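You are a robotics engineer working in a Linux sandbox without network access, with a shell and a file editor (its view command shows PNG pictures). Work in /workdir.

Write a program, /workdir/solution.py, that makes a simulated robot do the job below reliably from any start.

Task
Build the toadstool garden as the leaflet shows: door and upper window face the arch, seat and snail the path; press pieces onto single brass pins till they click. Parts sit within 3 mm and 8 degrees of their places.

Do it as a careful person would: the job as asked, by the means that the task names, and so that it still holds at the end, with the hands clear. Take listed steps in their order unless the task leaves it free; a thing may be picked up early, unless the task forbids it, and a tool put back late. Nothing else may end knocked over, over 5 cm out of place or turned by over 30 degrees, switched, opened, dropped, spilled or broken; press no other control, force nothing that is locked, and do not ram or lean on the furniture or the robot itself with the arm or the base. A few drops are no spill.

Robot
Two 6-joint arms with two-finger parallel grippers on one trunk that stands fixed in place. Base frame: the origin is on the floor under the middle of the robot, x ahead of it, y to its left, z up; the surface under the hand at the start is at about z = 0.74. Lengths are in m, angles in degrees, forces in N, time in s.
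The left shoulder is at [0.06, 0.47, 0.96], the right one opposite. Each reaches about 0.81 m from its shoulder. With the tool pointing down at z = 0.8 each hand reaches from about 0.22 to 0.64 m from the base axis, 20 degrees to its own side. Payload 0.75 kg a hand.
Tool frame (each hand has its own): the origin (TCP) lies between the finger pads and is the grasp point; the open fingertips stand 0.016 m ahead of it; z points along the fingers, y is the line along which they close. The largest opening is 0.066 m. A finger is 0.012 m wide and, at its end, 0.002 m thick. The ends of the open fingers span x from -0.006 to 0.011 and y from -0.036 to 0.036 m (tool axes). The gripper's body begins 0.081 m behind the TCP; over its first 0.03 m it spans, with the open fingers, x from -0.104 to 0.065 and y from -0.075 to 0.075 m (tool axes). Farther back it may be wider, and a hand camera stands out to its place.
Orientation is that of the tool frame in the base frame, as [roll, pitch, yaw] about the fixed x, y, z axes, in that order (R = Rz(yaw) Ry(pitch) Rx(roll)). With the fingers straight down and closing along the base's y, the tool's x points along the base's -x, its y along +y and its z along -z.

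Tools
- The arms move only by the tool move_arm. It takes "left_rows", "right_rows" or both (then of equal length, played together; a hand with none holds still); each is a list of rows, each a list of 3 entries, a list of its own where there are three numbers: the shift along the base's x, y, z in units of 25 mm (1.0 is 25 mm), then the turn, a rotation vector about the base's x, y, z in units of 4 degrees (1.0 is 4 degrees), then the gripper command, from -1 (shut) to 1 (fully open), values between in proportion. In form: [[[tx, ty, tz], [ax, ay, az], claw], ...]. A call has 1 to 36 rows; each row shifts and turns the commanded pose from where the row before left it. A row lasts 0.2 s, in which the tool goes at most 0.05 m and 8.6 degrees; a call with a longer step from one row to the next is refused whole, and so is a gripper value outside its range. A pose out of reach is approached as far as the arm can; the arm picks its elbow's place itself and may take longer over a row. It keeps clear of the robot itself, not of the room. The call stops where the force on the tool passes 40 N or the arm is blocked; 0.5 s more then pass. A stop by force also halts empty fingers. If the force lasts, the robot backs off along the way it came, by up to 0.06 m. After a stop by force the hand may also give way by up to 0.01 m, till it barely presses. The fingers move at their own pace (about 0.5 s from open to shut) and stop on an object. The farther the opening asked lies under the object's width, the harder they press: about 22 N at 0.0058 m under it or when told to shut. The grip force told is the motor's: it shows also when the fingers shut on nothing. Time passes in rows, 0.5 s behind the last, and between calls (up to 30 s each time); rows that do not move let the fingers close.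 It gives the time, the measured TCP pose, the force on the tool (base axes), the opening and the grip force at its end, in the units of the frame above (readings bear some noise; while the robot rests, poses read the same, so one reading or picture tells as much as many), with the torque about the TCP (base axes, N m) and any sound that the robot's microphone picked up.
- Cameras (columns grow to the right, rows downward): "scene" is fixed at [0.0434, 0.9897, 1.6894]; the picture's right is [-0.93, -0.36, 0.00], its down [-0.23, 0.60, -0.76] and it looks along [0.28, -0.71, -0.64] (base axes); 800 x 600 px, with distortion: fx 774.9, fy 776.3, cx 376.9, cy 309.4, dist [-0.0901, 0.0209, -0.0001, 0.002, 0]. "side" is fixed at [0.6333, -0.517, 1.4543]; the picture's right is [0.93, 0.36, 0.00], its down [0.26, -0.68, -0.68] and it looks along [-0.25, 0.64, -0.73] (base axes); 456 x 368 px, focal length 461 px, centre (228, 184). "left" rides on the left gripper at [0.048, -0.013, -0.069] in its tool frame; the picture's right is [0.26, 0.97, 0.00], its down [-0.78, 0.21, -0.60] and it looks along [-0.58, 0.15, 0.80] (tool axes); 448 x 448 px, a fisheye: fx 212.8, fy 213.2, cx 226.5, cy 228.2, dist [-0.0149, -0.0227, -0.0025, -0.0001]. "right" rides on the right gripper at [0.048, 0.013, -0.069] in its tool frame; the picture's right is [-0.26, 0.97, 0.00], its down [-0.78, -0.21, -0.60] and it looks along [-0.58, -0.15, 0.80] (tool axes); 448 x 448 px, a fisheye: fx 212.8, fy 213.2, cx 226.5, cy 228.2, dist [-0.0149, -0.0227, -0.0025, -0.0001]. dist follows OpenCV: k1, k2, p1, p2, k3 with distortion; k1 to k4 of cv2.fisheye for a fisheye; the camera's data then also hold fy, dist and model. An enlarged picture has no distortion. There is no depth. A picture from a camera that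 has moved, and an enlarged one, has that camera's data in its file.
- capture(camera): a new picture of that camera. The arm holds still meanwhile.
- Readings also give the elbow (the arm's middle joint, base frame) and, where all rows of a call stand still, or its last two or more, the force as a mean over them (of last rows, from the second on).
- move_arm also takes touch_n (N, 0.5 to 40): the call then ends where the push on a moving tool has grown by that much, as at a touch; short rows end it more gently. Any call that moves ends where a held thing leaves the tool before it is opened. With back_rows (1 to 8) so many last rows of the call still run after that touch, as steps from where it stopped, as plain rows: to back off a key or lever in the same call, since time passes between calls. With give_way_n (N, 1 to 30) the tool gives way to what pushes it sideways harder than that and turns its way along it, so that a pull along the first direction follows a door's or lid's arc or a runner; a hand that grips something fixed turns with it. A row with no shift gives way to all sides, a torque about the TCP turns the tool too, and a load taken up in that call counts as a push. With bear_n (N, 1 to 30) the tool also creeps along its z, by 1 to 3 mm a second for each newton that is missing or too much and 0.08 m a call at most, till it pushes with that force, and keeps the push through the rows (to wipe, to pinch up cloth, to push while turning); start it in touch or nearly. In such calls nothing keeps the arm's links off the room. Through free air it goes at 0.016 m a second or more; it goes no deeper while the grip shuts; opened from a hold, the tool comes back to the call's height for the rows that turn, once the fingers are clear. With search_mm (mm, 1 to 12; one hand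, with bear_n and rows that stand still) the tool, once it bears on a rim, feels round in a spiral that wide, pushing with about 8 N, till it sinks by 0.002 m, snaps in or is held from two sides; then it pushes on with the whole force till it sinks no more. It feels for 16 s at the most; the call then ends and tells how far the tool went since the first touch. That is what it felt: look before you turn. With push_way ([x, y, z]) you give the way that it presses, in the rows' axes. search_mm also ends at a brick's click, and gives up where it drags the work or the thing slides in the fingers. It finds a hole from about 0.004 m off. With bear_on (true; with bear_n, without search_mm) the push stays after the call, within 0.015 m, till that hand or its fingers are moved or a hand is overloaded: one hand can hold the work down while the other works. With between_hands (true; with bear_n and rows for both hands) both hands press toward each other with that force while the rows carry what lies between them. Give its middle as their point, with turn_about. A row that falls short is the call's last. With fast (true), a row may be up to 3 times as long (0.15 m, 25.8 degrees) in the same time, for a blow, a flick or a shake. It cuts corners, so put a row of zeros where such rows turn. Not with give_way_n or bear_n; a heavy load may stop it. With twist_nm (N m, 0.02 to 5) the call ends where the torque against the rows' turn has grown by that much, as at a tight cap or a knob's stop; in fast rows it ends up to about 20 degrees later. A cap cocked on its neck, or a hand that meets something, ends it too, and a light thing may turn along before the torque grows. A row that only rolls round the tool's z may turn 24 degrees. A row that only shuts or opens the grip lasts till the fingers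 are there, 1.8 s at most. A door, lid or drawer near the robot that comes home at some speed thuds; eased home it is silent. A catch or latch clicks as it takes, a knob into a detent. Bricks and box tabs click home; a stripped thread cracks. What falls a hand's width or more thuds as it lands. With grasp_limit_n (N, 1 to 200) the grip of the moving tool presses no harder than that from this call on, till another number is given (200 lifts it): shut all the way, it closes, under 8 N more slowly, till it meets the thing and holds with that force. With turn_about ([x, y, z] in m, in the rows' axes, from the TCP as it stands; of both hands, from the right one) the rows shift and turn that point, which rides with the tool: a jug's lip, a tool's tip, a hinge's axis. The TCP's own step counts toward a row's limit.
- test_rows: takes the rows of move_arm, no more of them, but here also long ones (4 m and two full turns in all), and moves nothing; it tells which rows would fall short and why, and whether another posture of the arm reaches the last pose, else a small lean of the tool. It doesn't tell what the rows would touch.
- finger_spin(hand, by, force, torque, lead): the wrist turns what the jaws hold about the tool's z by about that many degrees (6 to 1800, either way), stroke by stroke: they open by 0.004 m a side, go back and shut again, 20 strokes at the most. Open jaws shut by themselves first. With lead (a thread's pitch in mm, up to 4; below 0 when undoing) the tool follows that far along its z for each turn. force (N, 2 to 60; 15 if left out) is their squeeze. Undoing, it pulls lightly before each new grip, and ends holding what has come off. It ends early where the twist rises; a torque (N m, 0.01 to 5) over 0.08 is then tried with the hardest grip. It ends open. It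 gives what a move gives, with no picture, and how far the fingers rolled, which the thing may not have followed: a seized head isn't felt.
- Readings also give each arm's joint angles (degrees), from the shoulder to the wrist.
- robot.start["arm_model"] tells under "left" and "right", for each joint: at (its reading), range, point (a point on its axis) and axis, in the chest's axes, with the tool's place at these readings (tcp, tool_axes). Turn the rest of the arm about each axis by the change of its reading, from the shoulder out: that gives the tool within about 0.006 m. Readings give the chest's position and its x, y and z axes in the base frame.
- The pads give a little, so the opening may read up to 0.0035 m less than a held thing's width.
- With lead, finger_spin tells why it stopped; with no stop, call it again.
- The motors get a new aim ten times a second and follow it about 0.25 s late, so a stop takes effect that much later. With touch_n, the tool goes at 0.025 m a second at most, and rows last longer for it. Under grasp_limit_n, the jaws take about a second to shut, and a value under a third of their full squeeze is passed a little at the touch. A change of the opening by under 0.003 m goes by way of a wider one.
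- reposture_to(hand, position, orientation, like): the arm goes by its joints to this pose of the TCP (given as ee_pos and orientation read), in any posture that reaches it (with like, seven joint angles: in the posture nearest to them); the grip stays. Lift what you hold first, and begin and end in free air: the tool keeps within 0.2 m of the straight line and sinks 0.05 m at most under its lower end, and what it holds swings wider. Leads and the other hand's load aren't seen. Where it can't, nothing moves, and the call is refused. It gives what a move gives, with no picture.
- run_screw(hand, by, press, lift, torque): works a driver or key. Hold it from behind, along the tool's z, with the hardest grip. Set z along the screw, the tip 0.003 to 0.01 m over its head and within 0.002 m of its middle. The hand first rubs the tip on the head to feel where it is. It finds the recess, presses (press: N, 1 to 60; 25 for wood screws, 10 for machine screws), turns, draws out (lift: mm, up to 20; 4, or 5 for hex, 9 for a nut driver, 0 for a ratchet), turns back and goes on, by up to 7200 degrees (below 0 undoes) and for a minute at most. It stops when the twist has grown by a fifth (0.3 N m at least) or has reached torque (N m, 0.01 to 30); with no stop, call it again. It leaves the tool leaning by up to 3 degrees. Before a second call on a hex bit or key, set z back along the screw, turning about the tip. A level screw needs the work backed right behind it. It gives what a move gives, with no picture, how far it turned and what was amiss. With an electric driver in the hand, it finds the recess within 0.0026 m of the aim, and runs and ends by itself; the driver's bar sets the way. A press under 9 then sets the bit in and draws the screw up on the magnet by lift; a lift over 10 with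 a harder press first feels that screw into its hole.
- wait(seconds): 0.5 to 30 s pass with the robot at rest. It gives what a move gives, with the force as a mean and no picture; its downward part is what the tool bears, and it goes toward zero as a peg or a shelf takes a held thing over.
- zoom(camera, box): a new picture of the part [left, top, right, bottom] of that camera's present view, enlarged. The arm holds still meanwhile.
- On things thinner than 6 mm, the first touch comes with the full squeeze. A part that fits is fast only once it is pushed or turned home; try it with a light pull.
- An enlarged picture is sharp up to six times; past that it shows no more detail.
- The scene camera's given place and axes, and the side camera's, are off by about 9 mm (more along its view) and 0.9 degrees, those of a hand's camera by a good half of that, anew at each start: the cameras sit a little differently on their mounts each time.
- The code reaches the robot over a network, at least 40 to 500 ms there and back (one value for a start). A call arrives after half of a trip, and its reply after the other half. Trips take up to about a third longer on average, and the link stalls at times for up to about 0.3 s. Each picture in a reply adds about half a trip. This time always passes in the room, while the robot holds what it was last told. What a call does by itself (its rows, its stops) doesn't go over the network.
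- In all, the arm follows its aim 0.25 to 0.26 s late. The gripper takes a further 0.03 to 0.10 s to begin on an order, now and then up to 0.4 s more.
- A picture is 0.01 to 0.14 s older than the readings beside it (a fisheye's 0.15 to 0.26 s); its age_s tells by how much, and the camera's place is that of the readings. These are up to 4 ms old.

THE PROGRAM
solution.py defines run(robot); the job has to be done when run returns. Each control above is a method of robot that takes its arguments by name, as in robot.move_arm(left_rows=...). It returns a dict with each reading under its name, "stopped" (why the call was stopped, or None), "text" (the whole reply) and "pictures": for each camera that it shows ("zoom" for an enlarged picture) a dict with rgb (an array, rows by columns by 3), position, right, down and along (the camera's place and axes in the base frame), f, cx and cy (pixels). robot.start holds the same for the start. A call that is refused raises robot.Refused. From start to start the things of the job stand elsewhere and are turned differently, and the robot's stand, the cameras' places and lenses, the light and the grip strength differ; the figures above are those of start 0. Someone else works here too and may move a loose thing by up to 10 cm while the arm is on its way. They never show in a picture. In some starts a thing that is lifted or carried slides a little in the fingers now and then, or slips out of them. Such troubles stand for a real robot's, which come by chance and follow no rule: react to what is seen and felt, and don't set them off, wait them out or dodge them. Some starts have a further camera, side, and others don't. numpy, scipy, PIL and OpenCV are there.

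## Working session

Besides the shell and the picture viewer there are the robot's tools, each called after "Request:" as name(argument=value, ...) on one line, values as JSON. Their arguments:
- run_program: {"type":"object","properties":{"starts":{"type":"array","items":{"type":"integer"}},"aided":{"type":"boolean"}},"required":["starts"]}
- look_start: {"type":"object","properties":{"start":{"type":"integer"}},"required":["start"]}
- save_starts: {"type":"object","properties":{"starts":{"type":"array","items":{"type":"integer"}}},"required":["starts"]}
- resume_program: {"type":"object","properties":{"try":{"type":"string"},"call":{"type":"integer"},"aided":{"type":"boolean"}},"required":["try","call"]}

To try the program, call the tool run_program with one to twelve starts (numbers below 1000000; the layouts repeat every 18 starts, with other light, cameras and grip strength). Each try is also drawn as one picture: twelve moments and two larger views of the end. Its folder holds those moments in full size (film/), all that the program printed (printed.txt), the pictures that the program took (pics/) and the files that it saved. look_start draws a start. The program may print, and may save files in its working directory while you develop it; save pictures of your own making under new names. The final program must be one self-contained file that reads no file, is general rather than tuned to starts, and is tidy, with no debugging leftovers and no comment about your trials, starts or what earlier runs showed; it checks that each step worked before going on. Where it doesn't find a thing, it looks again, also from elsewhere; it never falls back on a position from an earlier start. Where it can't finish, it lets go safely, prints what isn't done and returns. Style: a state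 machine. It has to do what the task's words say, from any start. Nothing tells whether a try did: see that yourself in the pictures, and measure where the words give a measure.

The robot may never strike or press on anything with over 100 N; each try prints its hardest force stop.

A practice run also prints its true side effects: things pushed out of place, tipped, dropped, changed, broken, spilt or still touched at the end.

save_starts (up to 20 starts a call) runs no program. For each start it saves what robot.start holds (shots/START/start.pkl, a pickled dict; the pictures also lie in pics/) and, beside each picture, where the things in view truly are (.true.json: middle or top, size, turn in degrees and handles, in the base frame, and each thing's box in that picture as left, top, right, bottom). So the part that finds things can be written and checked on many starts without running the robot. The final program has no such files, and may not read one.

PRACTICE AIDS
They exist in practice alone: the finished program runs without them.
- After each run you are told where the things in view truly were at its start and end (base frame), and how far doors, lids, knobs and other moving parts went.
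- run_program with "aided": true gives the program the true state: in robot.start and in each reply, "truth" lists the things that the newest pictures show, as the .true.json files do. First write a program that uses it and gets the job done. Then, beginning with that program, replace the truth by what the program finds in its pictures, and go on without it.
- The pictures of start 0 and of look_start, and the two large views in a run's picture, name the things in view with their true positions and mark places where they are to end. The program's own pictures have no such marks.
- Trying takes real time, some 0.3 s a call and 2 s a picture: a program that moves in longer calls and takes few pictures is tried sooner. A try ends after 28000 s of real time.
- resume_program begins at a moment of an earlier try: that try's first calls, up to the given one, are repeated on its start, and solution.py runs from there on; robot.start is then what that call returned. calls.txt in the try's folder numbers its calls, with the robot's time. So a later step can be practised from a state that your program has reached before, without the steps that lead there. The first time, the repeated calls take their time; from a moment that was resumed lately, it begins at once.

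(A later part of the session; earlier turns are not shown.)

```bash
cd /workdir && sed -n 330,640p src/k_job.py
```

```text
                log('  askew', arm.opening / MM, grasp.width / MM)  # DEV
                arm.set_fingers(min(arm.opening + 5 * MM, FULL_OPENING))
                arm.set_fingers(0)
        log('  shut', arm.opening / MM, grasp.width / MM, six(gap(tool, arm.tool)))  # DEV
        if abs(arm.opening + MM - grasp.width) > 3 * MM:
            arm.set_fingers(grasp.before.opening(PICK_MARGIN))
            raise Trouble("the fingers missed the " + piece.kind.name)
        self.held = inv(arm.tool) @ tool @ inv(grasp.after.tool)
        self.held[1, 3] -= apply(self.held, grasp.spot)[1]
        self.loose.remove(piece)
        piece.place = self.move.place
        self.tries = self.replans = self.fruitless = 0
        arm.clicked = False
        arm.slide(raised(arm.tool, 0.012))
        return self.carry

    def holding(self, place, height=0.0):
        """The tool's pose that holds the piece at some height over a place."""
        return raised(place, height) @ inv(self.held)

    def height(self):
        """How high the held piece is over its place."""
        return (self.arm.tool @ self.held)[2, 3] - self.move.place[2, 3]

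    def carry(self):
        """Brings the piece over its place, clear of everything there."""
        move, self.planned = self.move, self.holding(self.move.place)
        points = apply(self.planned, self.hand_and_load())
        self.go(self.holding(move.place, max(self.room().lift_needed(points), move.piece.kind.depth + 0.014)))
        self.take_aim((1.5, 0.4, 1.5, 2, 3, 3))
        if not self.as_planned():
            return self.replan
        return self.insert if move.slot else self.set_down

    def take_aim(self, spread):
        """One picture tells how the piece lies in the fingers and where its place is."""
        arm, move, kind = self.arm, self.move, self.move.piece.kind
        if arm.opening < EMPTY:
            raise Trouble("the " + kind.name + " has slipped out")
        place = arm.tool @ self.held
        picture = arm.snap(apply(place, (0, 0, max(0.75 * kind.height - 0.02, 0))), 28 * DEG)
        others = self.neighbours(place)
        fit = fit_held(picture, kind, arm.tool, place, spread, others)
        if fit.support < 0.75:
            slipped = find_slipped(picture, kind, arm.tool, self.held, others)
            fit = slipped if slipped.support > fit.support + 0.1 else fit
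        pad = lambda h: h @ pose(move.grasp.spot); keep('held', kind.name, fit.place); log('  held', fit.support, fit.length, six(gap(pad(self.held), pad(inv(arm.tool) @ fit.place))), arm.opening / MM)  # DEV
        if fit.support > 0.25:
            self.held = inv(arm.tool) @ fit.place
        if move.slot and not (self.find_place(picture) and fit.support > 0.25) and self.height() > kind.depth:
            raise Trouble("the " + kind.name + " or its place cannot be made out")
        if not kind.period:
            turn = upright(0, 0, 0, yaw_of(inv(move.place) @ self.planned @ self.held))
            move.place, move.own = move.place @ turn, move.own @ turn

    def as_planned(self):
        """Whether the hand will end in much the pose that was chosen for it."""
        change = gap(self.planned, self.holding(self.move.place))
        log('  change', six(change), self.arm.inverse(self.holding(self.move.place))[1] / DEG)  # DEV
        return norm(change[:3]) < 6 * MM and norm(change[3:]) < 6 * DEG

    def find_place(self, picture):
        """Corrects the piece's place by the lawn, and by the part of the house that it goes onto, if they show."""
        move, under = self.move, UNDER.get(self.move.slot)
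        base = self.lawn.locate(picture, self.base, ON_TABLE)
        if base is None:
            base = self.lawn.locate(self.arm.snap(self.base[:3, 3], 30 * DEG), self.base, ON_TABLE)
        log('  lawn', None if base is None else six(gap(move.place, base @ move.own))); keep('lawn', base, move.own)  # DEV
        seen = base is not None
        if seen:
            self.base = upright(*base[:2, 3], self.base[2, 3], yaw_of(base))
        place = (base if seen else self.base) @ move.own
        if under:
            expected = place @ inv(move.own) @ self.built[under]
            hiding = [(move.piece.kind.shape, place if self.held is None else self.arm.tool @ self.held)]
            fit = fit_shape([picture], under.kind.shape, expected, STACKED, (8, 4, 2, 2), hiding)
            log('  under', fit.support, fit.length, six(gap(place, fit.place @ inv(expected) @ place)))  # DEV
            if fit.support > 0.55:
                seen, place[:3, 3] = True, apply(fit.place @ inv(expected), place[:3, 3])
        if seen:
            move.place = upright(*place[:3, 3], yaw_of(place))
        return seen

    def insert(self):
        """Lowers the piece onto its pins, or lifts it for another try if it stays on top of them."""
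        arm, move, depth = self.arm, self.move, self.move.piece.kind.depth
        arm.slide(self.holding(move.place, depth + 0.011))
        self.take_aim((1, 0.3, 1, 1, 2, 1))
        if not self.as_planned():
            return self.replan
        foot = self.held[:3, 3]
        place = pose(PROBES[self.tries]) @ move.place
        arm.descend(self.holding(place, depth + 0.5 * MM), foot, 0.5 * MM)
        log('  over', six(gap(place, arm.tool @ self.held)))  # DEV
        for height in np.array([depth - MM, depth - 2.5 * MM, depth - 4.5 * MM, MM]):
            guided = self.height() < depth - 3 * MM
            arm.steer(raised(arm.tool, height - self.height()) if guided else self.holding(place, height), foot, True)
            if self.height() > height + 2 * MM:
                break
        log('  in', six(gap(place, arm.tool @ self.held)), arm.clicked)  # DEV
        for force in (2, 4, 6):
            if self.height() > depth - 3 * MM:
                arm.press(foot, force)
                log('  feel', force, six(gap(place, arm.tool @ self.held)), arm.clicked)  # DEV
        return self.press if self.height() < depth - 3 * MM else self.retry

    def press(self):
        """Presses the piece home, till it clicks if it goes onto a single brass pin; not hard if it slides aside."""
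        arm, kind, foot = self.arm, self.move.piece.kind, self.held[:3, 3]
        for force in (4, 7, 10, 14, 18) if kind.clicks else (2, 4, 7, 10):
            aside = norm(arm.miss(self.holding(self.move.place), foot)[:2])
            if arm.clicked or (force > 7 and aside > 2.5 * MM):
                break
            arm.press(foot, force)
            log('  press', force, six(gap(self.move.place, arm.tool @ self.held)), arm.clicked)  # DEV
            if not kind.clicks and self.height() < 1.2 * MM:
                break
        arm.ease()
        if not arm.clicked:
            self.take_aim((1, 0.3, 1, 1, 3, 1))
        log(' SEATED', kind.name, self.tries, six(gap(self.move.place, arm.tool @ self.held)), arm.clicked)  # DEV
        if not (arm.clicked if kind.clicks else self.height() < kind.depth / 2):
            return self.retry
        return self.centre if self.move.slot in HOUSE[:-1] else self.release

    def centre(self):
        """Shifts a part of the house within its play, so that the house stands straight over the ring."""
        arm, foot, middle = self.arm, self.held[:3, 3], apply(self.base, self.move.own[:3, 3])
        for _ in range(4):
            miss = (middle - apply(arm.tool, foot)) * (1, 1, 0)
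            log('  centre', miss / MM)  # DEV
            if norm(miss) < 0.7 * MM:
                break
            arm.steer(pose(miss) @ arm.tool, foot, touching=True)
        return self.release

    def retry(self):
        """Lifts the piece off its pins for another try."""
        self.tries += 1
        log('  RETRY')  # DEV
        self.arm.ease()
        self.arm.slide(raised(self.arm.tool, self.move.piece.kind.depth + 0.016 - self.height()), 3 * MM)
        if self.tries == len(PROBES):
            raise Trouble("the " + self.move.piece.kind.name + " does not go into its place")
        return self.insert if self.as_planned() else self.replan

    def set_down(self):
        """Puts the piece on a free spot; one that hangs askew is rocked till it rests."""
        arm, move, foot = self.arm, self.move, self.held[:3, 3]
        arm.slide(self.holding(move.place, 0.012))
        arm.descend(self.holding(move.place, 1.5 * MM), foot, 1.5 * MM)
        stood = rocked(move.piece.kind, move.place)
        start, pads = self.holding(move.place, -1.2 * MM), apply(inv(self.held), PAD)
        way = apply(stood, pads) - apply(move.place, pads)
        for share in np.linspace(0, 1, int(norm(way) / (3 * MM)) + 1):
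            arm.steer(pose(share * way) @ start, PAD, touching=True)
        arm.ease()
        move.place = pose(np.r_[(arm.tool[:2, 3] - start[:2, 3] - way[:2]), 0]) @ stood
        return self.release

    def release(self):
        """Opens the fingers as wide as there is room for and draws them straight up."""
        arm, move, room = self.arm, self.move, self.room()
        openings = [move.grasp.after.opening(margin) for margin in (7 * MM, 4.5 * MM, DROP_MARGIN)]
        self.held, move.piece.place = None, move.place
        move.piece.detours += 1
        self.loose.append(move.piece)
        arm.set_fingers(next((opening for opening in openings
                              if room.crowding(apply(arm.tool, hand_points(opening))) < 3), openings[-1]))
        top = arm.within_reach(raised(arm.tool, self.headroom(move.place)))
        arm.slide(top)
        log('  left', six(gap(top, arm.tool)))  # DEV
        if move.slot:
            return self.check
        return self.survey if self.stale or not (move.piece.turn_seen or move.piece.fallen) else self.choose

    def check(self):
        """Makes sure that the piece has stayed in its place. One on two pins is seen from its side for that."""
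        arm, move, kind = self.arm, self.move, self.move.piece.kind
        middle, picture = apply(move.place, kind.core * 0.7), None
        if kind in OBLONG:
            turn = wrap(yaw_of(move.place) + math.pi / 2 - arm.bearing(middle), math.pi) / DEG
            picture = self.look(middle, 0.17, 22, np.clip(turn, -55, 55), slant=30)
        picture = picture or arm.snap(middle, 26 * DEG)
        self.find_place(picture)
        freedom, others = SEATED * (1, 1, 1, 1, 1, 1 if kind.period else 0.001), self.neighbours(move.place)
        fit = max((fit_shape([picture], kind.shape, move.place @ upright(0, 0, 0, turn), freedom, (12, 6, 3, 2), others)
                   for turn in (0, math.pi)[:1 + (kind in REVERSIBLE)]), key=lambda fit: fit.support)
        fit = reconsider(picture, kind, fit, others)
        if kind in OBLONG:
            cocked = find_cocked(picture, kind, move.place, others)
            log('  cocked', fit.support, fit.length, cocked.support, cocked.length, six(gap(move.place, cocked.place)))  # DEV
            fit = cocked if cocked.support > fit.support + 0.1 else fit
        keep('check', kind.name, fit.place); log(' CHECK', kind.name, fit.support, six(gap(move.place, fit.place)))  # DEV
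        off = min((gap(place, fit.place) for place in alike(kind, move.place)), key=norm)
        seen_home = fit.support > 0.25 and max(norm(off[:2]), off[2]) < 3 * MM and norm(off[3:]) < 6 * DEG
        if not (arm.clicked if kind.clicks else seen_home):
            move.piece.place = fit.place
            raise Trouble("the " + kind.name + " has not stayed in its place")
        return self.check_facing if kind in STOREYS else self.tick_off

    def check_facing(self):
        """Looks at a storey from as near the arch's side as the arm gets, for its door and windows."""
        piece = self.move.piece
        turn = wrap(yaw_of(piece.place) + math.pi / 2 - self.arm.bearing(piece.core)) / DEG
        picture = self.look(piece.core, 0.2, 18, np.clip(turn, -100, 100), slant=42)
        _, found, missed = match_marks([picture] if picture else [], piece.kind, piece.place)
        scores = found - 0.6 * missed
        keep('face', piece.kind.name, piece.place); log(' FACE', picture is not None, turn, found[0], missed[0], wrap(scores.argmax() * 3, 360), scores.max(), scores[range(-2, 3)].max())  # DEV
        if scores[range(-2, 3)].max() < 0.85 * scores.max() - 2:
            piece.turn_seen = False
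            raise Trouble("the " + piece.kind.name + " does not face the arch")
        return self.tick_off

    def tick_off(self):
        self.loose.remove(self.move.piece)
        self.built[self.move.slot] = self.move.own
        return self.choose

    # ---- states: troubles and the end

    def after(self, trouble):
        """The state that follows a trouble."""
        print("trouble:", trouble)
        log('TROUBLE', trouble)  # DEV
        self.troubles += 1
        self.stale = True
        if self.troubles > MOST_TROUBLES + 6:
            return self.report
        if self.held is not None and self.arm.opening > EMPTY and self.troubles < MOST_TROUBLES + 3:
            return self.put_aside
        return self.let_go

    def let_go(self):
        """Opens shut fingers, after lowering what they hold as far as it safely goes."""
        arm, points, self.held = self.arm, self.hand_and_load(), None
        if arm.claw == claw_for(0) and arm.opening > EMPTY:
            arm.slide(raised(arm.tool, min(self.room().lift_needed(apply(arm.tool, points)) - PASSING_HEIGHT, 0)))
            arm.set_fingers(min(arm.opening + 2 * PICK_MARGIN, FULL_OPENING))
        if self.troubles > MOST_TROUBLES:
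            return self.finish
        return self.survey if self.calibrated else self.start

    def holder(self, held):
        """A planner for the piece in the hand, if it lay there like this."""
        grasp = self.move.grasp
        return self.planner(self.move.piece, picks=[Move(0, replace(grasp, after=grasp.after.shifted(inv(held))))])

    def replan(self):
        """The piece has shifted in the fingers, or the base has moved: looks for a new way into the slot."""
        slot = self.move.slot
        self.replans += 1
        if self.replans > 4:
            raise Trouble("the " + self.move.piece.kind.name + " does not stay put in the fingers")
        move = self.holder(self.held).direct(slot, self.base @ slot.place) if slot else Move()
        return self.carry if move.cost < 20 and self.begin(move) else self.put_aside

    def put_aside(self):
        """Finds a spot to stand the piece on, as nearly upright as the hand can hold it."""
        kind = self.move.piece.kind
        up = self.held[:3, :3] @ kind.posture_near(self.move.piece.place)[2, :3]
        askew = math.atan2(-up[0], -up[2]) - self.move.grasp.after.tilt
        for share in np.linspace(0, 1, 5):
            held = swung(self.held, -share * askew)
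            move = self.holder(held).detour()
            if move.cost < math.inf:
                level = apply(move.place, kind.skin)[:, 2].min()
                move.place = kind.resting(move.place @ inv(held) @ self.held, level)
                self.begin(move)
                return self.carry
        print("no spot was found for the", kind.name)
        return self.let_go

    def inspect(self):
        """Makes sure from two sides that every piece is still in its place."""
        middle = apply(self.base, (0, 0, 0.04))
        pictures = list(filter(None, (self.look(middle, 0.33, 26, turn, slant=40) for turn in (-30, 50))))
        self.relocate_base(pictures)
        if slot := self.vacated(pictures):
            raise Trouble("the " + slot.kind.name + " has left its place")
        return self.finish

    def finish(self):
        self.go(self.arm.parked)
        return self.report

    def report(self):
        missing = [slot.kind.name for slot in LEAFLET if slot not in self.built]
        print("not in place: " + ", ".join(missing) if missing else "the garden is built")


def run(robot):
    job = Job(robot)
    state = job.start
    while state:
        try:
            state = state()
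        except (Trouble, robot.Refused, ValueError, cv2.error) as trouble:
            state = job.after(trouble)
```

View /workdir/dev/v.png

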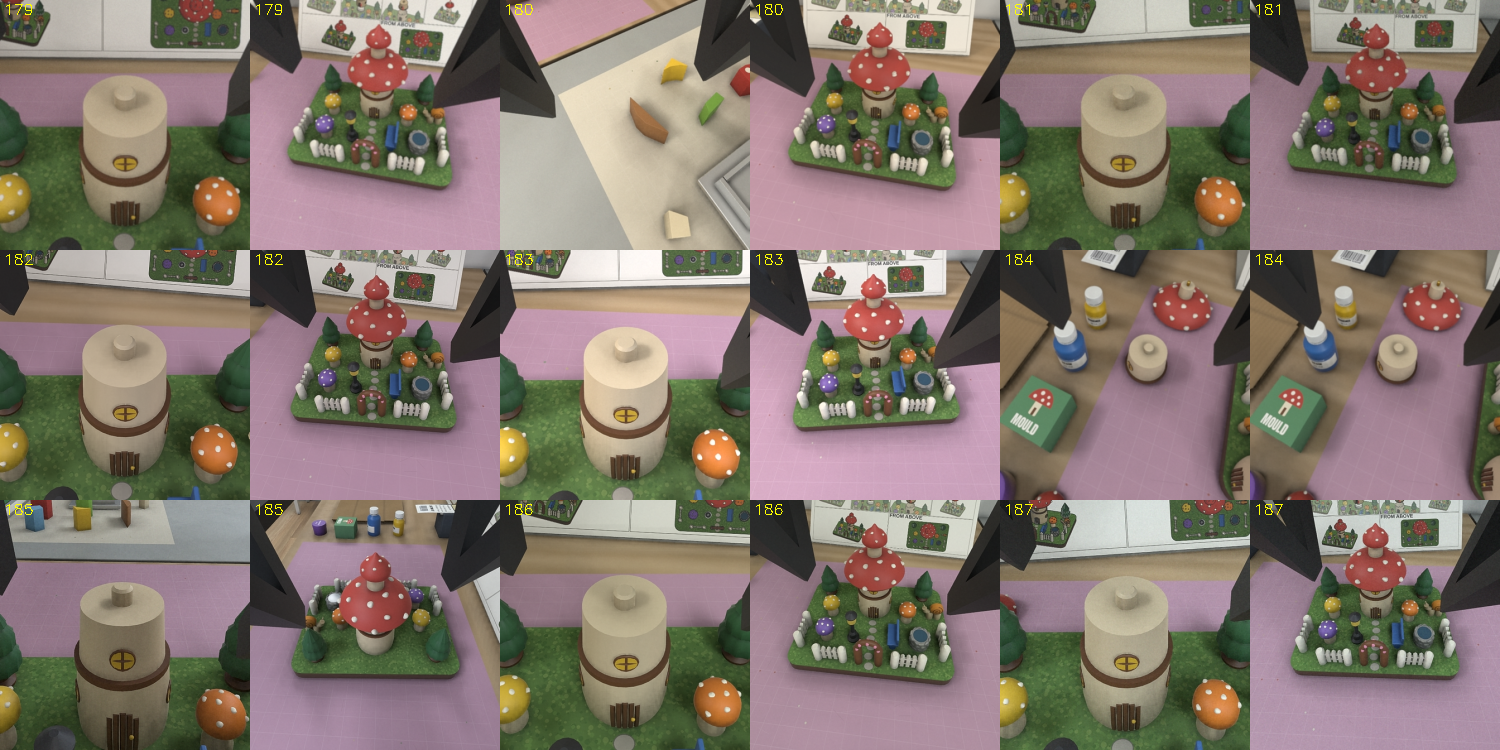

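```bash
cd /workdir && cat src/d_kit.py && grep -n "def calibrate" -A42 src/g_arm.py
```

```text
# ---------------------------------------------------------------- the kit

# The base's frame lies in the middle of the lawn, with y from the arch to the ring.
LAWN_SIZE = np.array([240, 170]) * MM
LAWN_HEIGHT = 18 * MM
RING = (0, 32)
PINS = [(-88, 58), (85, 60), (-72, 10), (-70, -36), (55, 8), (73, -34), (-28, -35),
        (33, -23), (33, -43), (93.5, 17), (106.5, 17)]
PINS += [(side * x, y) for side in (-1, 1)
         for x, y in ((106, -18), (106, -54), (37, -71), (73, -71), (14, -71))]
LAWN = [Solid("grass", slab(240, 170, 18, -0.8, 0))]
BASE = LAWN + [brass_pin(x, y) for x, y in PINS]
BASE += [Solid("stone", lathe([(1, 0), (1, 0.05)]) * (6.24, 5.16, 1) + (k % 2 * 2 - 1, -5.1 - 14.28 * k, 0))
         for k in range(6)]
PLINTH = [Solid("brown", slab(240, 170, 18, -18, 0))]
BASE_SKIN = skin(BASE + [Solid("grey", lathe([(23, 0), (23, 7)], *RING))], 1.5 * MM)

# Each colour in shade and in full light, as seen by a camera that shows the grass as GRASS.
GRASS = np.array([90.0, 120.0, 66.0])
COLOURS = {
    "grass": [(40, 56, 32), (115, 148, 84)],
    "mat": [(60, 47, 54), (205, 164, 186)],
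    "wood": [(63, 53, 40), (213, 182, 142)],
    "brass": [(70, 58, 15), (132, 103, 45), (203, 169, 100)],
    "stone": [(110, 105, 100), (190, 185, 175)],
    "black": [(16, 15, 16), (70, 70, 74)],
    "white": [(90, 86, 80), (250, 244, 234)],
    "grey": [(55, 53, 51), (150, 147, 145)],
    "beige": [(62, 53, 43), (132, 117, 98), (228, 208, 176)],
    "brown": [(36, 24, 18), (110, 76, 58)],
    "blue": [(22, 35, 58), (80, 114, 172)],
    "water": [(30, 49, 61), (62, 92, 111)],
    "fir": [(13, 21, 13), (24, 39, 25), (52, 78, 52), (74, 108, 74)],
    "red": [(80, 31, 28), (162, 68, 61), (200, 98, 90)],
    "orange": [(90, 53, 25), (180, 109, 51), (225, 146, 88)],
    "yellow": [(120, 95, 30), (195, 161, 58), (232, 197, 97)],
    "amber": [(125, 104, 50), (185, 158, 95), (225, 200, 140)],
    "pane": [(75, 53, 24), (180, 140, 78)],
    "purple": [(55, 40, 76), (110, 85, 149), (140, 115, 182)],
}


@dataclass
class Grip:
    """Where the pads meet a piece, in millimetres and degrees in the piece's frame."""
    spot: tuple
    width: float                # at the pads
    headings: tuple = tuple(range(0, 360, 15))
    skew: float = 0             # how far off these headings the hand may come
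    rest: float = 0             # how much of that is left once the pads have turned the piece by shutting
    cost: float = 0.0


ALONG, ACROSS, FROM_THE_FRONT = (0, 180), (90, 270), tuple(range(30, 151, 15))


class Kind:
    """A sort of piece, in a frame that lies in the middle of its foot.

    key is a colour that it shows from above and the height of that patch; flank is the same for when it has fallen.
    period is the turn after which it looks the same, and falls are the turns about x at which it can lie.
    """

    def __init__(self, name, key, shape, grips, period=0, depth=9, clicks=False, falls=(), flank=None):
        self.name, self.grips, self.clicks = name, grips, clicks
        self.colour, self.core = key[0], np.array([0, 0, key[1] * MM])
        self.flank, self.waist = (flank or key)[0], np.array([0, 0, (flank or key)[1] * MM])
        self.shape = [Solid(colour, points) for colour, points in shape]
        self.period, self.depth = period * DEG, depth * MM
        self.skin = skin(self.shape, 1.5 * MM)
        self.height = self.skin[:, 2].max()
        self.radius = norm(self.skin[:, :2], axis=1).max()
        self.postures = [np.eye(4)] + [self.resting(pose(turn=rot((angle * DEG, 0, 0))) @ pose(-self.waist), 0)
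                                       for angle in falls]

    def resting(self, place, level):
        """The pose lowered or raised till the piece just touches this level."""
        return raised(place, level - apply(place, self.skin)[:, 2].min())

    def posture_near(self, place):
        return max(self.postures, key=lambda posture: posture[2, :3] @ place[2, :3])

    def period_at(self, place):
        """The turn about the vertical after which the piece looks as in this pose; 0 if it always does."""
        return 2 * math.pi if has_fallen(place) else self.period


def has_fallen(place):
    return lean_of(place) > 50 * DEG


def window(angle, back, front, height):
    return "brown", rod((0, -back, height), (0, -front, height), 6.75, 16) @ rot((0, 0, angle * DEG)).T


def toadstool(colour):
    return Kind(colour + " toadstool", (colour, 26),
                [("beige", lathe([(9.25, 0), (9.25, 4), (6.9, 20)])),
                 (colour, lathe([(13.6, 20.8), (13.85, 23), (13.45, 27), (11.75, 31), (8.15, 34), (1, 36.1)]))],
                [Grip((0, 0, 24), 27), Grip((0, 0, 28), 27, cost=8)], clicks=True, falls=[77])


BOW = [(14 * math.cos(a), 0, 37 + 13.85 * math.sin(a)) for a in np.linspace(0, math.pi, 9)]
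FENCE = Kind("fence", ("white", 16),
             [("white", lathe([(5.8, 0), (5.8, 26.9), (3.5, 30)], x)) for x in (-18, 18)]
             + [("white", np.r_[box((x - 2.6, x + 2.6), (-2.5, 2.5), (3, 24.8)), box((x,), (-2.5, 2.5), (27.9,))])
                for x in (-8, 0, 8)]
             + [("white", box((-13, 13), (-1.5, 1.5), (z - 1.4, z + 1.4))) for z in (9.4, 20.4)],
             [Grip((-18, 0, 17), 11.6, (0,), 60, 16), Grip((18, 0, 17), 11.6, (180,), 60, 16),
              Grip((18, 0, 17), 11.6, (0,)), Grip((-18, 0, 17), 11.6, (180,)),
              Grip((0, 0, 17), 47.6, ACROSS, cost=3)], period=180, falls=[90])
ARCH = Kind("arch", ("brown", 50),
            [("brown", lathe([(5.75, 0), (5.75, 35.8), (4.6, 37)], x)) for x in (-14, 14)]
            + [("brown", rod(start, end, 3.85)) for start, end in zip(BOW, BOW[1:])],
            [Grip((-14, 0, 22), 11.4, (0,), 60, 60), Grip((14, 0, 22), 11.4, (180,), 60, 60),
             Grip((14, 0, 24), 11.4, (0,)), Grip((-14, 0, 24), 11.4, (180,)),
             Grip((0, 0, 28), 39.4, ACROSS, cost=3)], period=180, falls=[90], flank=("brown", 28))
SEAT = Kind("seat", ("blue", 15),
            [("blue", lathe([(5.7, 0), (5.7, 14)], x)) for x in (-10, 10)]
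            + [("blue", box((-17.8, 17.8), (-7.9, 7.9), (13.4, 16.7))),
               ("blue", box((-17.8, 17.8), (5.1, 7.9), (15, 29.6)))],
            [Grip((0, 0, 15.5), 15.8, ALONG, 48), Grip((0, 3, 16), 36, ACROSS, 12),
             Grip((0, 0, 19.5), 15.8, ALONG, 48, cost=8), Grip((0, 3, 20), 36, ACROSS, 12, cost=8)],
            period=360, falls=[-90, 81])
SNAIL = Kind("snail", ("orange", 22),
             [("beige", lathe([(5.8, 0), (5.8, 11.2), (4, 12.7)], x)) for x in (-6.5, 6.5)]
             + [("orange", rod((3, -3.1, 21.9), (3, 3.1, 21.9), 10.45, 24)),
                ("brown", rod((2.4, -6.4, 21.5), (2.4, 6.4, 21.5), 6.1, 16)),
                ("beige", rod((-7, 0, 10.7), (-14.2, 0, 16), 3.9)),
                ("beige", rod((-14.2, 0, 16), (-17.4, 0, 22.1), 3.9))],
             [Grip((3, 0, 22), 11.8, ALONG, 60), Grip((3, 0, 26), 11.8, ALONG, 60, cost=8),
              Grip((-4, 0, 22), 34.7, ACROSS, cost=8)], period=360, falls=[-88, 88])
LAMP = Kind("lamp", ("black", 56),
            [("black", lathe([(9.45, 0), (9.45, 3), (5.9, 5)])), ("black", lathe([(5.9, 5), (5.9, 13.7), (3, 17.2)])),
             ("black", lathe([(3, 17.2), (3, 41.9)], sides=12)), ("brass", lathe([(6.2, 41.9), (6.45, 53.9)])),
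             ("black", lathe([(8.45, 53.9), (8.45, 55.5), (1, 61.4)]))],
            [Grip((0, 0, 14.5), 11.8), Grip((0, 0, 54.5), 16.9, cost=15)], clicks=True, falls=[91])
WELL = Kind("well", ("water", 20),
            [("grey", lathe([(14.5, 0), (15.1, 3), (15.25, 19), (14.2, 21.1)])),
             ("water", lathe([(10.5, 20), (10.5, 20.5)]))],
            [Grip((0, 0, 14), 29), Grip((0, 0, 20), 29, cost=8)], clicks=True, falls=[90], flank=("grey", 10))
TREE = Kind("tree", ("fir", 25),
            [("brown", lathe([(11, 0), (11, 2), (6, 11)])),
             ("fir", lathe([(12, 11.7), (16.4, 15.7), (16.4, 20.7), (11, 32)], sides=20)),
             ("fir", lathe([(14, 30.6), (14, 35.8), (9, 48)], sides=20)),
             ("fir", lathe([(9.3, 45), (9.3, 49.1), (0.6, 66.1)], sides=20))],
            [Grip((0, 0, 17), 31), Grip((0, 0, 34.5), 27, cost=10)], clicks=True, falls=[99])
TEA_LIGHT = Kind("tea light", ("white", 10),
                 [("white", lathe([(18.55, 0), (18.55, 15.6), (18.3, 16)], sides=32)),
                  ("amber", lathe([(2.6, 16), (4.35, 22.4), (0.8, 33.5)], sides=12))],
                 [Grip((0, 0, 16), 36.8), Grip((0, 0, 19), 36.8, cost=8)], depth=7, falls=[90])
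LOWER = Kind("lower storey", ("beige", 30),
             [("beige", lathe([(27.9, 0), (28.85, 10), (28.55, 25), (27.4, 45.6)], sides=36)),
              ("brown", np.r_[box((-8.9, 8.9), (-27.3, -27.9), (1, 25.9)),
                              box((-3.4, 3.4), (-27.8, -28.5), (1, 28.8))]),
              window(75, 27.8, 28.7, 25.4), window(-75, 27.8, 28.7, 25.4)],
             [Grip((0, 0, 39), 56)], period=360, depth=7, falls=[92])
UPPER = Kind("upper storey", ("beige", 36),
             [("beige", lathe([(22, 0), (22, 6.8)], sides=36)),
              ("brown", lathe([(28.4, 6.8), (28.4, 10.85)], sides=36)),
              ("beige", lathe([(25.5, 10.85), (23.5, 43.9)], sides=36)),
              ("beige", lathe([(5.9, 43.9), (5.9, 52.8), (4, 54)])), window(0, 23.9, 25.3, 23.55)],
             [Grip((0, 0, 37), 48, FROM_THE_FRONT), Grip((0, 0, 37), 48, cost=3), Grip((0, 0, 54.5), 11.8, cost=10)],
             period=360, depth=6, falls=[98.5])
ROOF = Kind("roof", ("red", 12),
            [("red", lathe([(45.2, 0), (47, 4), (45, 10), (40.4, 17), (33.6, 24), (23.4, 30), (15, 33), (9, 35)],
                           sides=40)),
             ("beige", lathe([(10.8, 34), (10.05, 53.2)])),
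             ("brass", lathe([(2.4, 53.2), (2.4, 60.8), (1.2, 62)], sides=12))],
            [Grip((0, 0, 45), 20)], depth=10)
CAP = Kind("small cap", ("red", 9),
           [("red", lathe([(17.5, 0), (17.8, 4), (17.6, 8), (14.4, 13), (9.8, 18), (5.5, 22)], sides=32)),
            ("red", lathe([(4.5, 22), (1, 28)], sides=12))],
           [Grip((0, 0, 8.5), 34)], clicks=True)
ORANGE, PURPLE, YELLOW = (toadstool(colour) for colour in ("orange", "purple", "yellow"))

STOREYS = (LOWER, UPPER)
OBLONG = (FENCE, ARCH, SNAIL, SEAT)
REVERSIBLE = (SNAIL, SEAT)      # these fit their pins the wrong way round too
KINDS = [ROOF, UPPER, LOWER, TEA_LIGHT, TREE, CAP, WELL, SEAT, PURPLE, YELLOW, ORANGE, SNAIL, LAMP, ARCH, FENCE]


@dataclass(eq=False)
class Slot:
    """Where a piece belongs: the leaflet's step, and x, y, z and yaw on the base."""
    step: int
    kind: Kind
    spot: tuple

    @property
    def place(self):
        return upright(*np.multiply(self.spot, (MM, MM, MM, DEG)))


LEAFLET = [
    Slot(2, FENCE, (-106, -36, 0, 90)), Slot(2, FENCE, (106, -36, 0, 90)),
    Slot(2, FENCE, (-55, -71, 0, 0)), Slot(2, FENCE, (55, -71, 0, 0)), Slot(2, ARCH, (0, -71, 0, 0)),
    Slot(3, SNAIL, (100, 17, 0, 0)), Slot(3, SEAT, (33, -33, 0, -90)), Slot(3, LAMP, (-28, -35, 0, 0)),
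    Slot(4, WELL, (73, -34, 0, 0)), Slot(4, ORANGE, (55, 8, 0, 0)),
    Slot(4, PURPLE, (-70, -36, 0, 0)), Slot(4, YELLOW, (-72, 10, 0, 0)),
    Slot(5, TEA_LIGHT, (*RING, 0, 0)), Slot(5, TREE, (-88, 58, 0, 0)), Slot(5, TREE, (85, 60, 0, 0)),
]
HOUSE = [Slot(6, LOWER, (*RING, 0, 0)), Slot(7, UPPER, (*RING, 40, 0)),
         Slot(8, ROOF, (*RING, 84, 0)), Slot(9, CAP, (*RING, 137, 0))]
LEAFLET += HOUSE
UNDER = dict(zip(HOUSE[1:], HOUSE))


322:def calibrate(sightings, base):
323-    """Fits the arms' errors to (arm, joint readings, camera pose on the base) triples.
324-
325-    Returns the base's pose and how badly the sightings fit, where 1 is usual.
326-    """
327-    arms = list(dict.fromkeys(arm for arm, _, _ in sightings))
328-    per_arm = np.r_[np.array([1.5, 0.7, 0.7, 3, 2, 3]) * DEG, [4 * MM] * 3, [0.4 * DEG] * 3,
329-                    np.array([2.5, 2.5, 1.5]) * MM, np.array([0.4, 0.4, 0.01]) * DEG]
330-    spread = np.r_[50 * MM, 50 * MM, 1.5 * MM, 20 * DEG, np.tile(per_arm, len(arms))]
331-    noise = np.array([0.25 * MM] * 3 + [0.07 * DEG] * 3)
332-
333-    def unpack(values):
334-        values = values * spread
335-        place = upright(*(base[:3, 3] + values[:3]), yaw_of(base) + values[3])
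336-        return place, {arm: (own[:6], nudged(arm.told_mount, own[6:12]),
337-                             nudged(pose(arm.shoulder), own[12:]) @ pose(-arm.shoulder))
338-                       for arm, own in zip(arms, values[4:].reshape(-1, 18))}
339-
340-    def misses(values):
341-        place, found = unpack(values)
342-        errors = []
343-        for arm, joints, camera in sightings:
344-            offsets, mount, root = found[arm]
345-            errors.append(gap(root @ arm.frames(joints + offsets)[0] @ mount, place @ camera) / noise)
346-        return np.concatenate(errors + [values])
347-
348-    values = least_squares(misses, np.zeros(len(spread)), max_nfev=6).x
349-    solution = least_squares(misses, values, loss="soft_l1", f_scale=2, max_nfev=6)
350-    place, found = unpack(solution.x)
351-    for arm in arms:
352-        arm.offsets, arm.mount, arm.root = found[arm]
353-    return place, np.sqrt(np.mean(solution.fun ** 2))
354-
355-
```

```bash
cd /workdir && cat dev/lean2.py dev/rv.py dev/x_drop.py && grep -n "def drop_on_way" -A40 dev/hooks.py
```

```text
"""re-runs the piece search from scratch on stored surveys and compares with the truth"""
from tr import *
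import core,sys,multiprocessing as mp
def one(a):
    n,s,k=a; r=Run(n,s); T=truths(r); t,i,x=[x for x in r.keep if x[0]=='survey'][k]; out=[]
    core.log=lambda *a: out.append(' '.join(str(round(float(v),2)) if isinstance(v,(float,np.floating)) else str(v) for v in a)) if 'doubt' in a[0] and a[5]>0.55 else 0
    j=job_at(r,k); j.loose=[]; t0=time.time(); j.list_loose(j.pics)
    tr={}
    for q in range(i-19,i+1):
        for y in T[q] or []: tr[y['name'],tuple(np.round(y['centre'],2))]=y
    bad=[]
    for p in j.loose:
        if p.kind not in NAMES.values(): continue
        mid=apply(p.place,(p.kind.skin.max(0)+p.kind.skin.min(0))/2); c=[y for y in tr.values() if NAMES.get(y['name']) is p.kind]
        if c:
            y=min(c,key=lambda y:norm(y['centre']-mid))
            if norm(y['centre']-mid)>0.012 or abs(y['tilt']-lean_of(p.place)/DEG)>8 : bad.append((p.kind.name,((y['centre']-mid)/MM).round().tolist(),y['tilt'],round(lean_of(p.place)/DEG)))
    return a,len(x[0])+len(x[2]),len(j.pieces()),bad,out,round(time.time()-t0)
if __name__=='__main__':
    jobs=[]
    for n in eval(sys.argv[1]):
        for d in sorted(glob.glob(f'/workdir/runs/{n:03d}_start*')):
            S=[x for x in stream(d+'/keep.pkl') if x[0]=='survey']; jobs+=[(n,int(d.split('_start')[1]),k) for k in range(1,min(len(S),5))]
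    with mp.Pool(2) as P:
        for a,was,now,bad,out,t in P.imap(one,jobs):
            if was<19 or now<19 or bad or out: print(a,was,now,bad,t,'s'); [print('     ',o) for o in out[:3]]
    print(len(jobs),'surveys')
"""run viewer: Run(n,start).pic(i), .sheet([...])"""
from t1 import *
import glob,os
def stream(p):
    out=[]
    if not os.path.exists(p): return out
    with open(p,'rb') as f:
        while True:
            try: out.append(pickle.load(f))
            except EOFError: return out
K={k.name:k for k in KINDS}
class Run:
    def __init__(s,n,start=None):
        s.dir=glob.glob(f'/workdir/runs/{n:03d}_start{"*" if start is None else start}')[0]; s.shots=stream(s.dir+'/shots.pkl'); s.keep=stream(s.dir+'/keep.pkl'); s.start=pickle.load(open(s.dir+'/start.pkl','rb'))
        s.A={k:Arm(types.SimpleNamespace(start=s.start),k) for k in('left','right')}
        for t,i,a in s.keep:
            if t=='cal':
                s.base=a[0]
                for k,v in a[1].items(): s.A[k].offsets,s.A[k].mount,s.A[k].gain,s.A[k].root=v
    def pic(s,i):
        x=dict(s.shots[i])
        if int(s.dir.split('/')[-1][:3])<=32: x['gain']=(GRASS+12)/(GRASS/x['gain']+12)
        pass; d=dict(x['data']); d['rgb']=cv2.imdecode(d['rgb'],1)
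        return Picture(d,x['tool']@x['mount'],x['gain'],[Solid('black',apply(inv(x['mount']),p*MM)/MM) for p in finger_points(x['opening'])])
    def image(s,i,size=300,crop=1.0):
        p=s.pic(i); sc=2; im=cv2.resize((255*np.clip(p.rgb/240,0,1)**0.8).astype(np.uint8),None,fx=sc,fy=sc,interpolation=cv2.INTER_CUBIC); c=np.array([448,448])
        for t,j,a in s.keep:
            if j==i and len(a)==2 and isinstance(a[0],str):
                for q in ((trace(p,K[a[0]].shape,a[1],spacing=4).pixels+.5)*sc).astype(int): cv2.circle(im,tuple(q.tolist()),1 if crop<.7 else 2,(0,255,255),-1)
                c=(p.project(apply(a[1],(0,0,K[a[0]].height/2)))*sc).astype(int)
        h=int(448*crop); c=np.clip(c,h,896-h); im=cv2.resize(im[c[1]-h:c[1]+h,c[0]-h:c[0]+h],(size,size),interpolation=cv2.INTER_AREA)[::-1,::-1].copy()
        cv2.putText(im,str(i),(3,14),0,0.5,(255,255,0),1); return im
    def calls(s): return stream(s.dir+'/calls.pkl')
def sheet(n,start,idx,cols=5,size=300,crop=1.0):
    r=Run(n,start); show([r.image(i,size,crop) for i in idx],cols)
def job_at(r,k=0):
    """Job rebuilt as it was after its k-th survey"""
    t,i,a=[x for x in r.keep if x[0]=='survey'][k]
    j=Job.__new__(Job); j.__dict__.update(Job(types.SimpleNamespace(start=r.start)).__dict__); j.arms=tuple(r.A.values()); j.base=a[1]; j.table=a[1][2,3]-LAWN_HEIGHT
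    j.loose=[Piece(K[n],p) for n,p in a[0]]; j.built={LEAFLET[n]:p for n,p in a[2].items()}; j.pics=[r.pic(n) for n in range(i-(19 if int(r.dir.split('/')[-1][:3])>19 else 17),i+1)]
    j.mat=find_mat(j.pics,j.table); j.clutter=carve_clutter(j.pics,j.table,j.mat,[(p.kind.shape,p.place) for p in j.pieces()]+[(PLINTH,j.base)]); return j
def topview(j,clutter=True):
    W=[on_level(p,p.open_view.astype(np.float32),j.table) for p in j.pics]; im=sum(on_level(p,p.rgb,j.table)*w[...,None] for p,w in zip(j.pics,W))/(sum(W)[...,None]+1e-3)
    im=np.clip(im,0,255).astype(np.uint8); H=j.clutter; c=cv2.applyColorMap(np.clip((H-j.table)/0.2*255,0,255).astype(np.uint8),cv2.COLORMAP_JET)[...,::-1]; m=(H>j.table)&clutter
    im[m]=im[m]*0.55+c[m]*0.45; return im.transpose(1,0,2)[::-1,::-1].copy()
if __name__=='__main__':
    a=sys.argv; sheet(int(a[1]),int(a[2]),eval(a[3]),*[eval(x) for x in a[4:]])
L, U, R, C = 'lower storey', 'upper storey', 'roof', 'small cap'
drop_on_way({180: [(L, 100), (U, 130), (R, 110)], 184: [(L, 105), (R, 140), (U, 80)], 181: [(L, 65), (C, 70), (R, 80)], 182: [(U, 95), (R, 125), (C, 100)],
             183: [(R, 95), (C, 45)], 185: [(L, 80), (U, 60), (R, 60)], 186: [(L, 40), (U, 110), (C, 130)], 187: [(L, 125), (R, 150), (U, 40)], 179: [('tea light', 60), ('tree', 70), (L, 20)]})
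130:def drop_on_way(plan):
131-    """fault injection: the fingers open on the way, at a given distance from the piece's place"""
132-    import os
133-    start = int(os.getcwd().split('_start')[1]); todo = list(plan.get(start, ())); carry = Job.carry
134-    globals()['MOST_TROUBLES'] = 20
135-    class Claw:
136-        def __init__(s, k, shut, wide): s.k, s.shut, s.wide = k, shut, wide
137-        def __float__(s): s.k -= 1; return float(s.shut if s.k >= 0 else s.wide)
138-    def dropping(self):
139-        arm, move = self.arm, self.move
140-        hit = next((t for t in todo if t[0] == move.piece.kind.name), None)
141-        if hit and move.slot and not self.replans:
142-            todo.remove(hit); play = arm.play
143-            def cut(commands):
144-                del arm.play
145-                far = [norm((arm.forward(arm.solve(c) + arm.offsets) @ self.held)[:2, 3] - move.place[:2, 3]) for c in commands]
146-                k = next((k for k, d in enumerate(far) if d < hit[1] * MM), 0); k = max(k, 1); log('INJECT drop', hit, k, len(commands), far[k] / MM)
147-                arm.claw = Claw(k - 1, -1, claw_for(min(arm.opening + 0.014, FULL_OPENING)))
148-                wide = arm.claw.wide
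149-                try: play(commands[:k] + [commands[k]])
150-                finally: arm.claw = wide
151-                arm.play([arm.aim] * 3); arm.slide(arm.within_reach(raised(arm.tool, 0.06))); arm.set_fingers(0)
152-                raise Trouble('injected slip')
153-            arm.play = cut
154-        return carry(self)
155-    Job.carry = dropping
```

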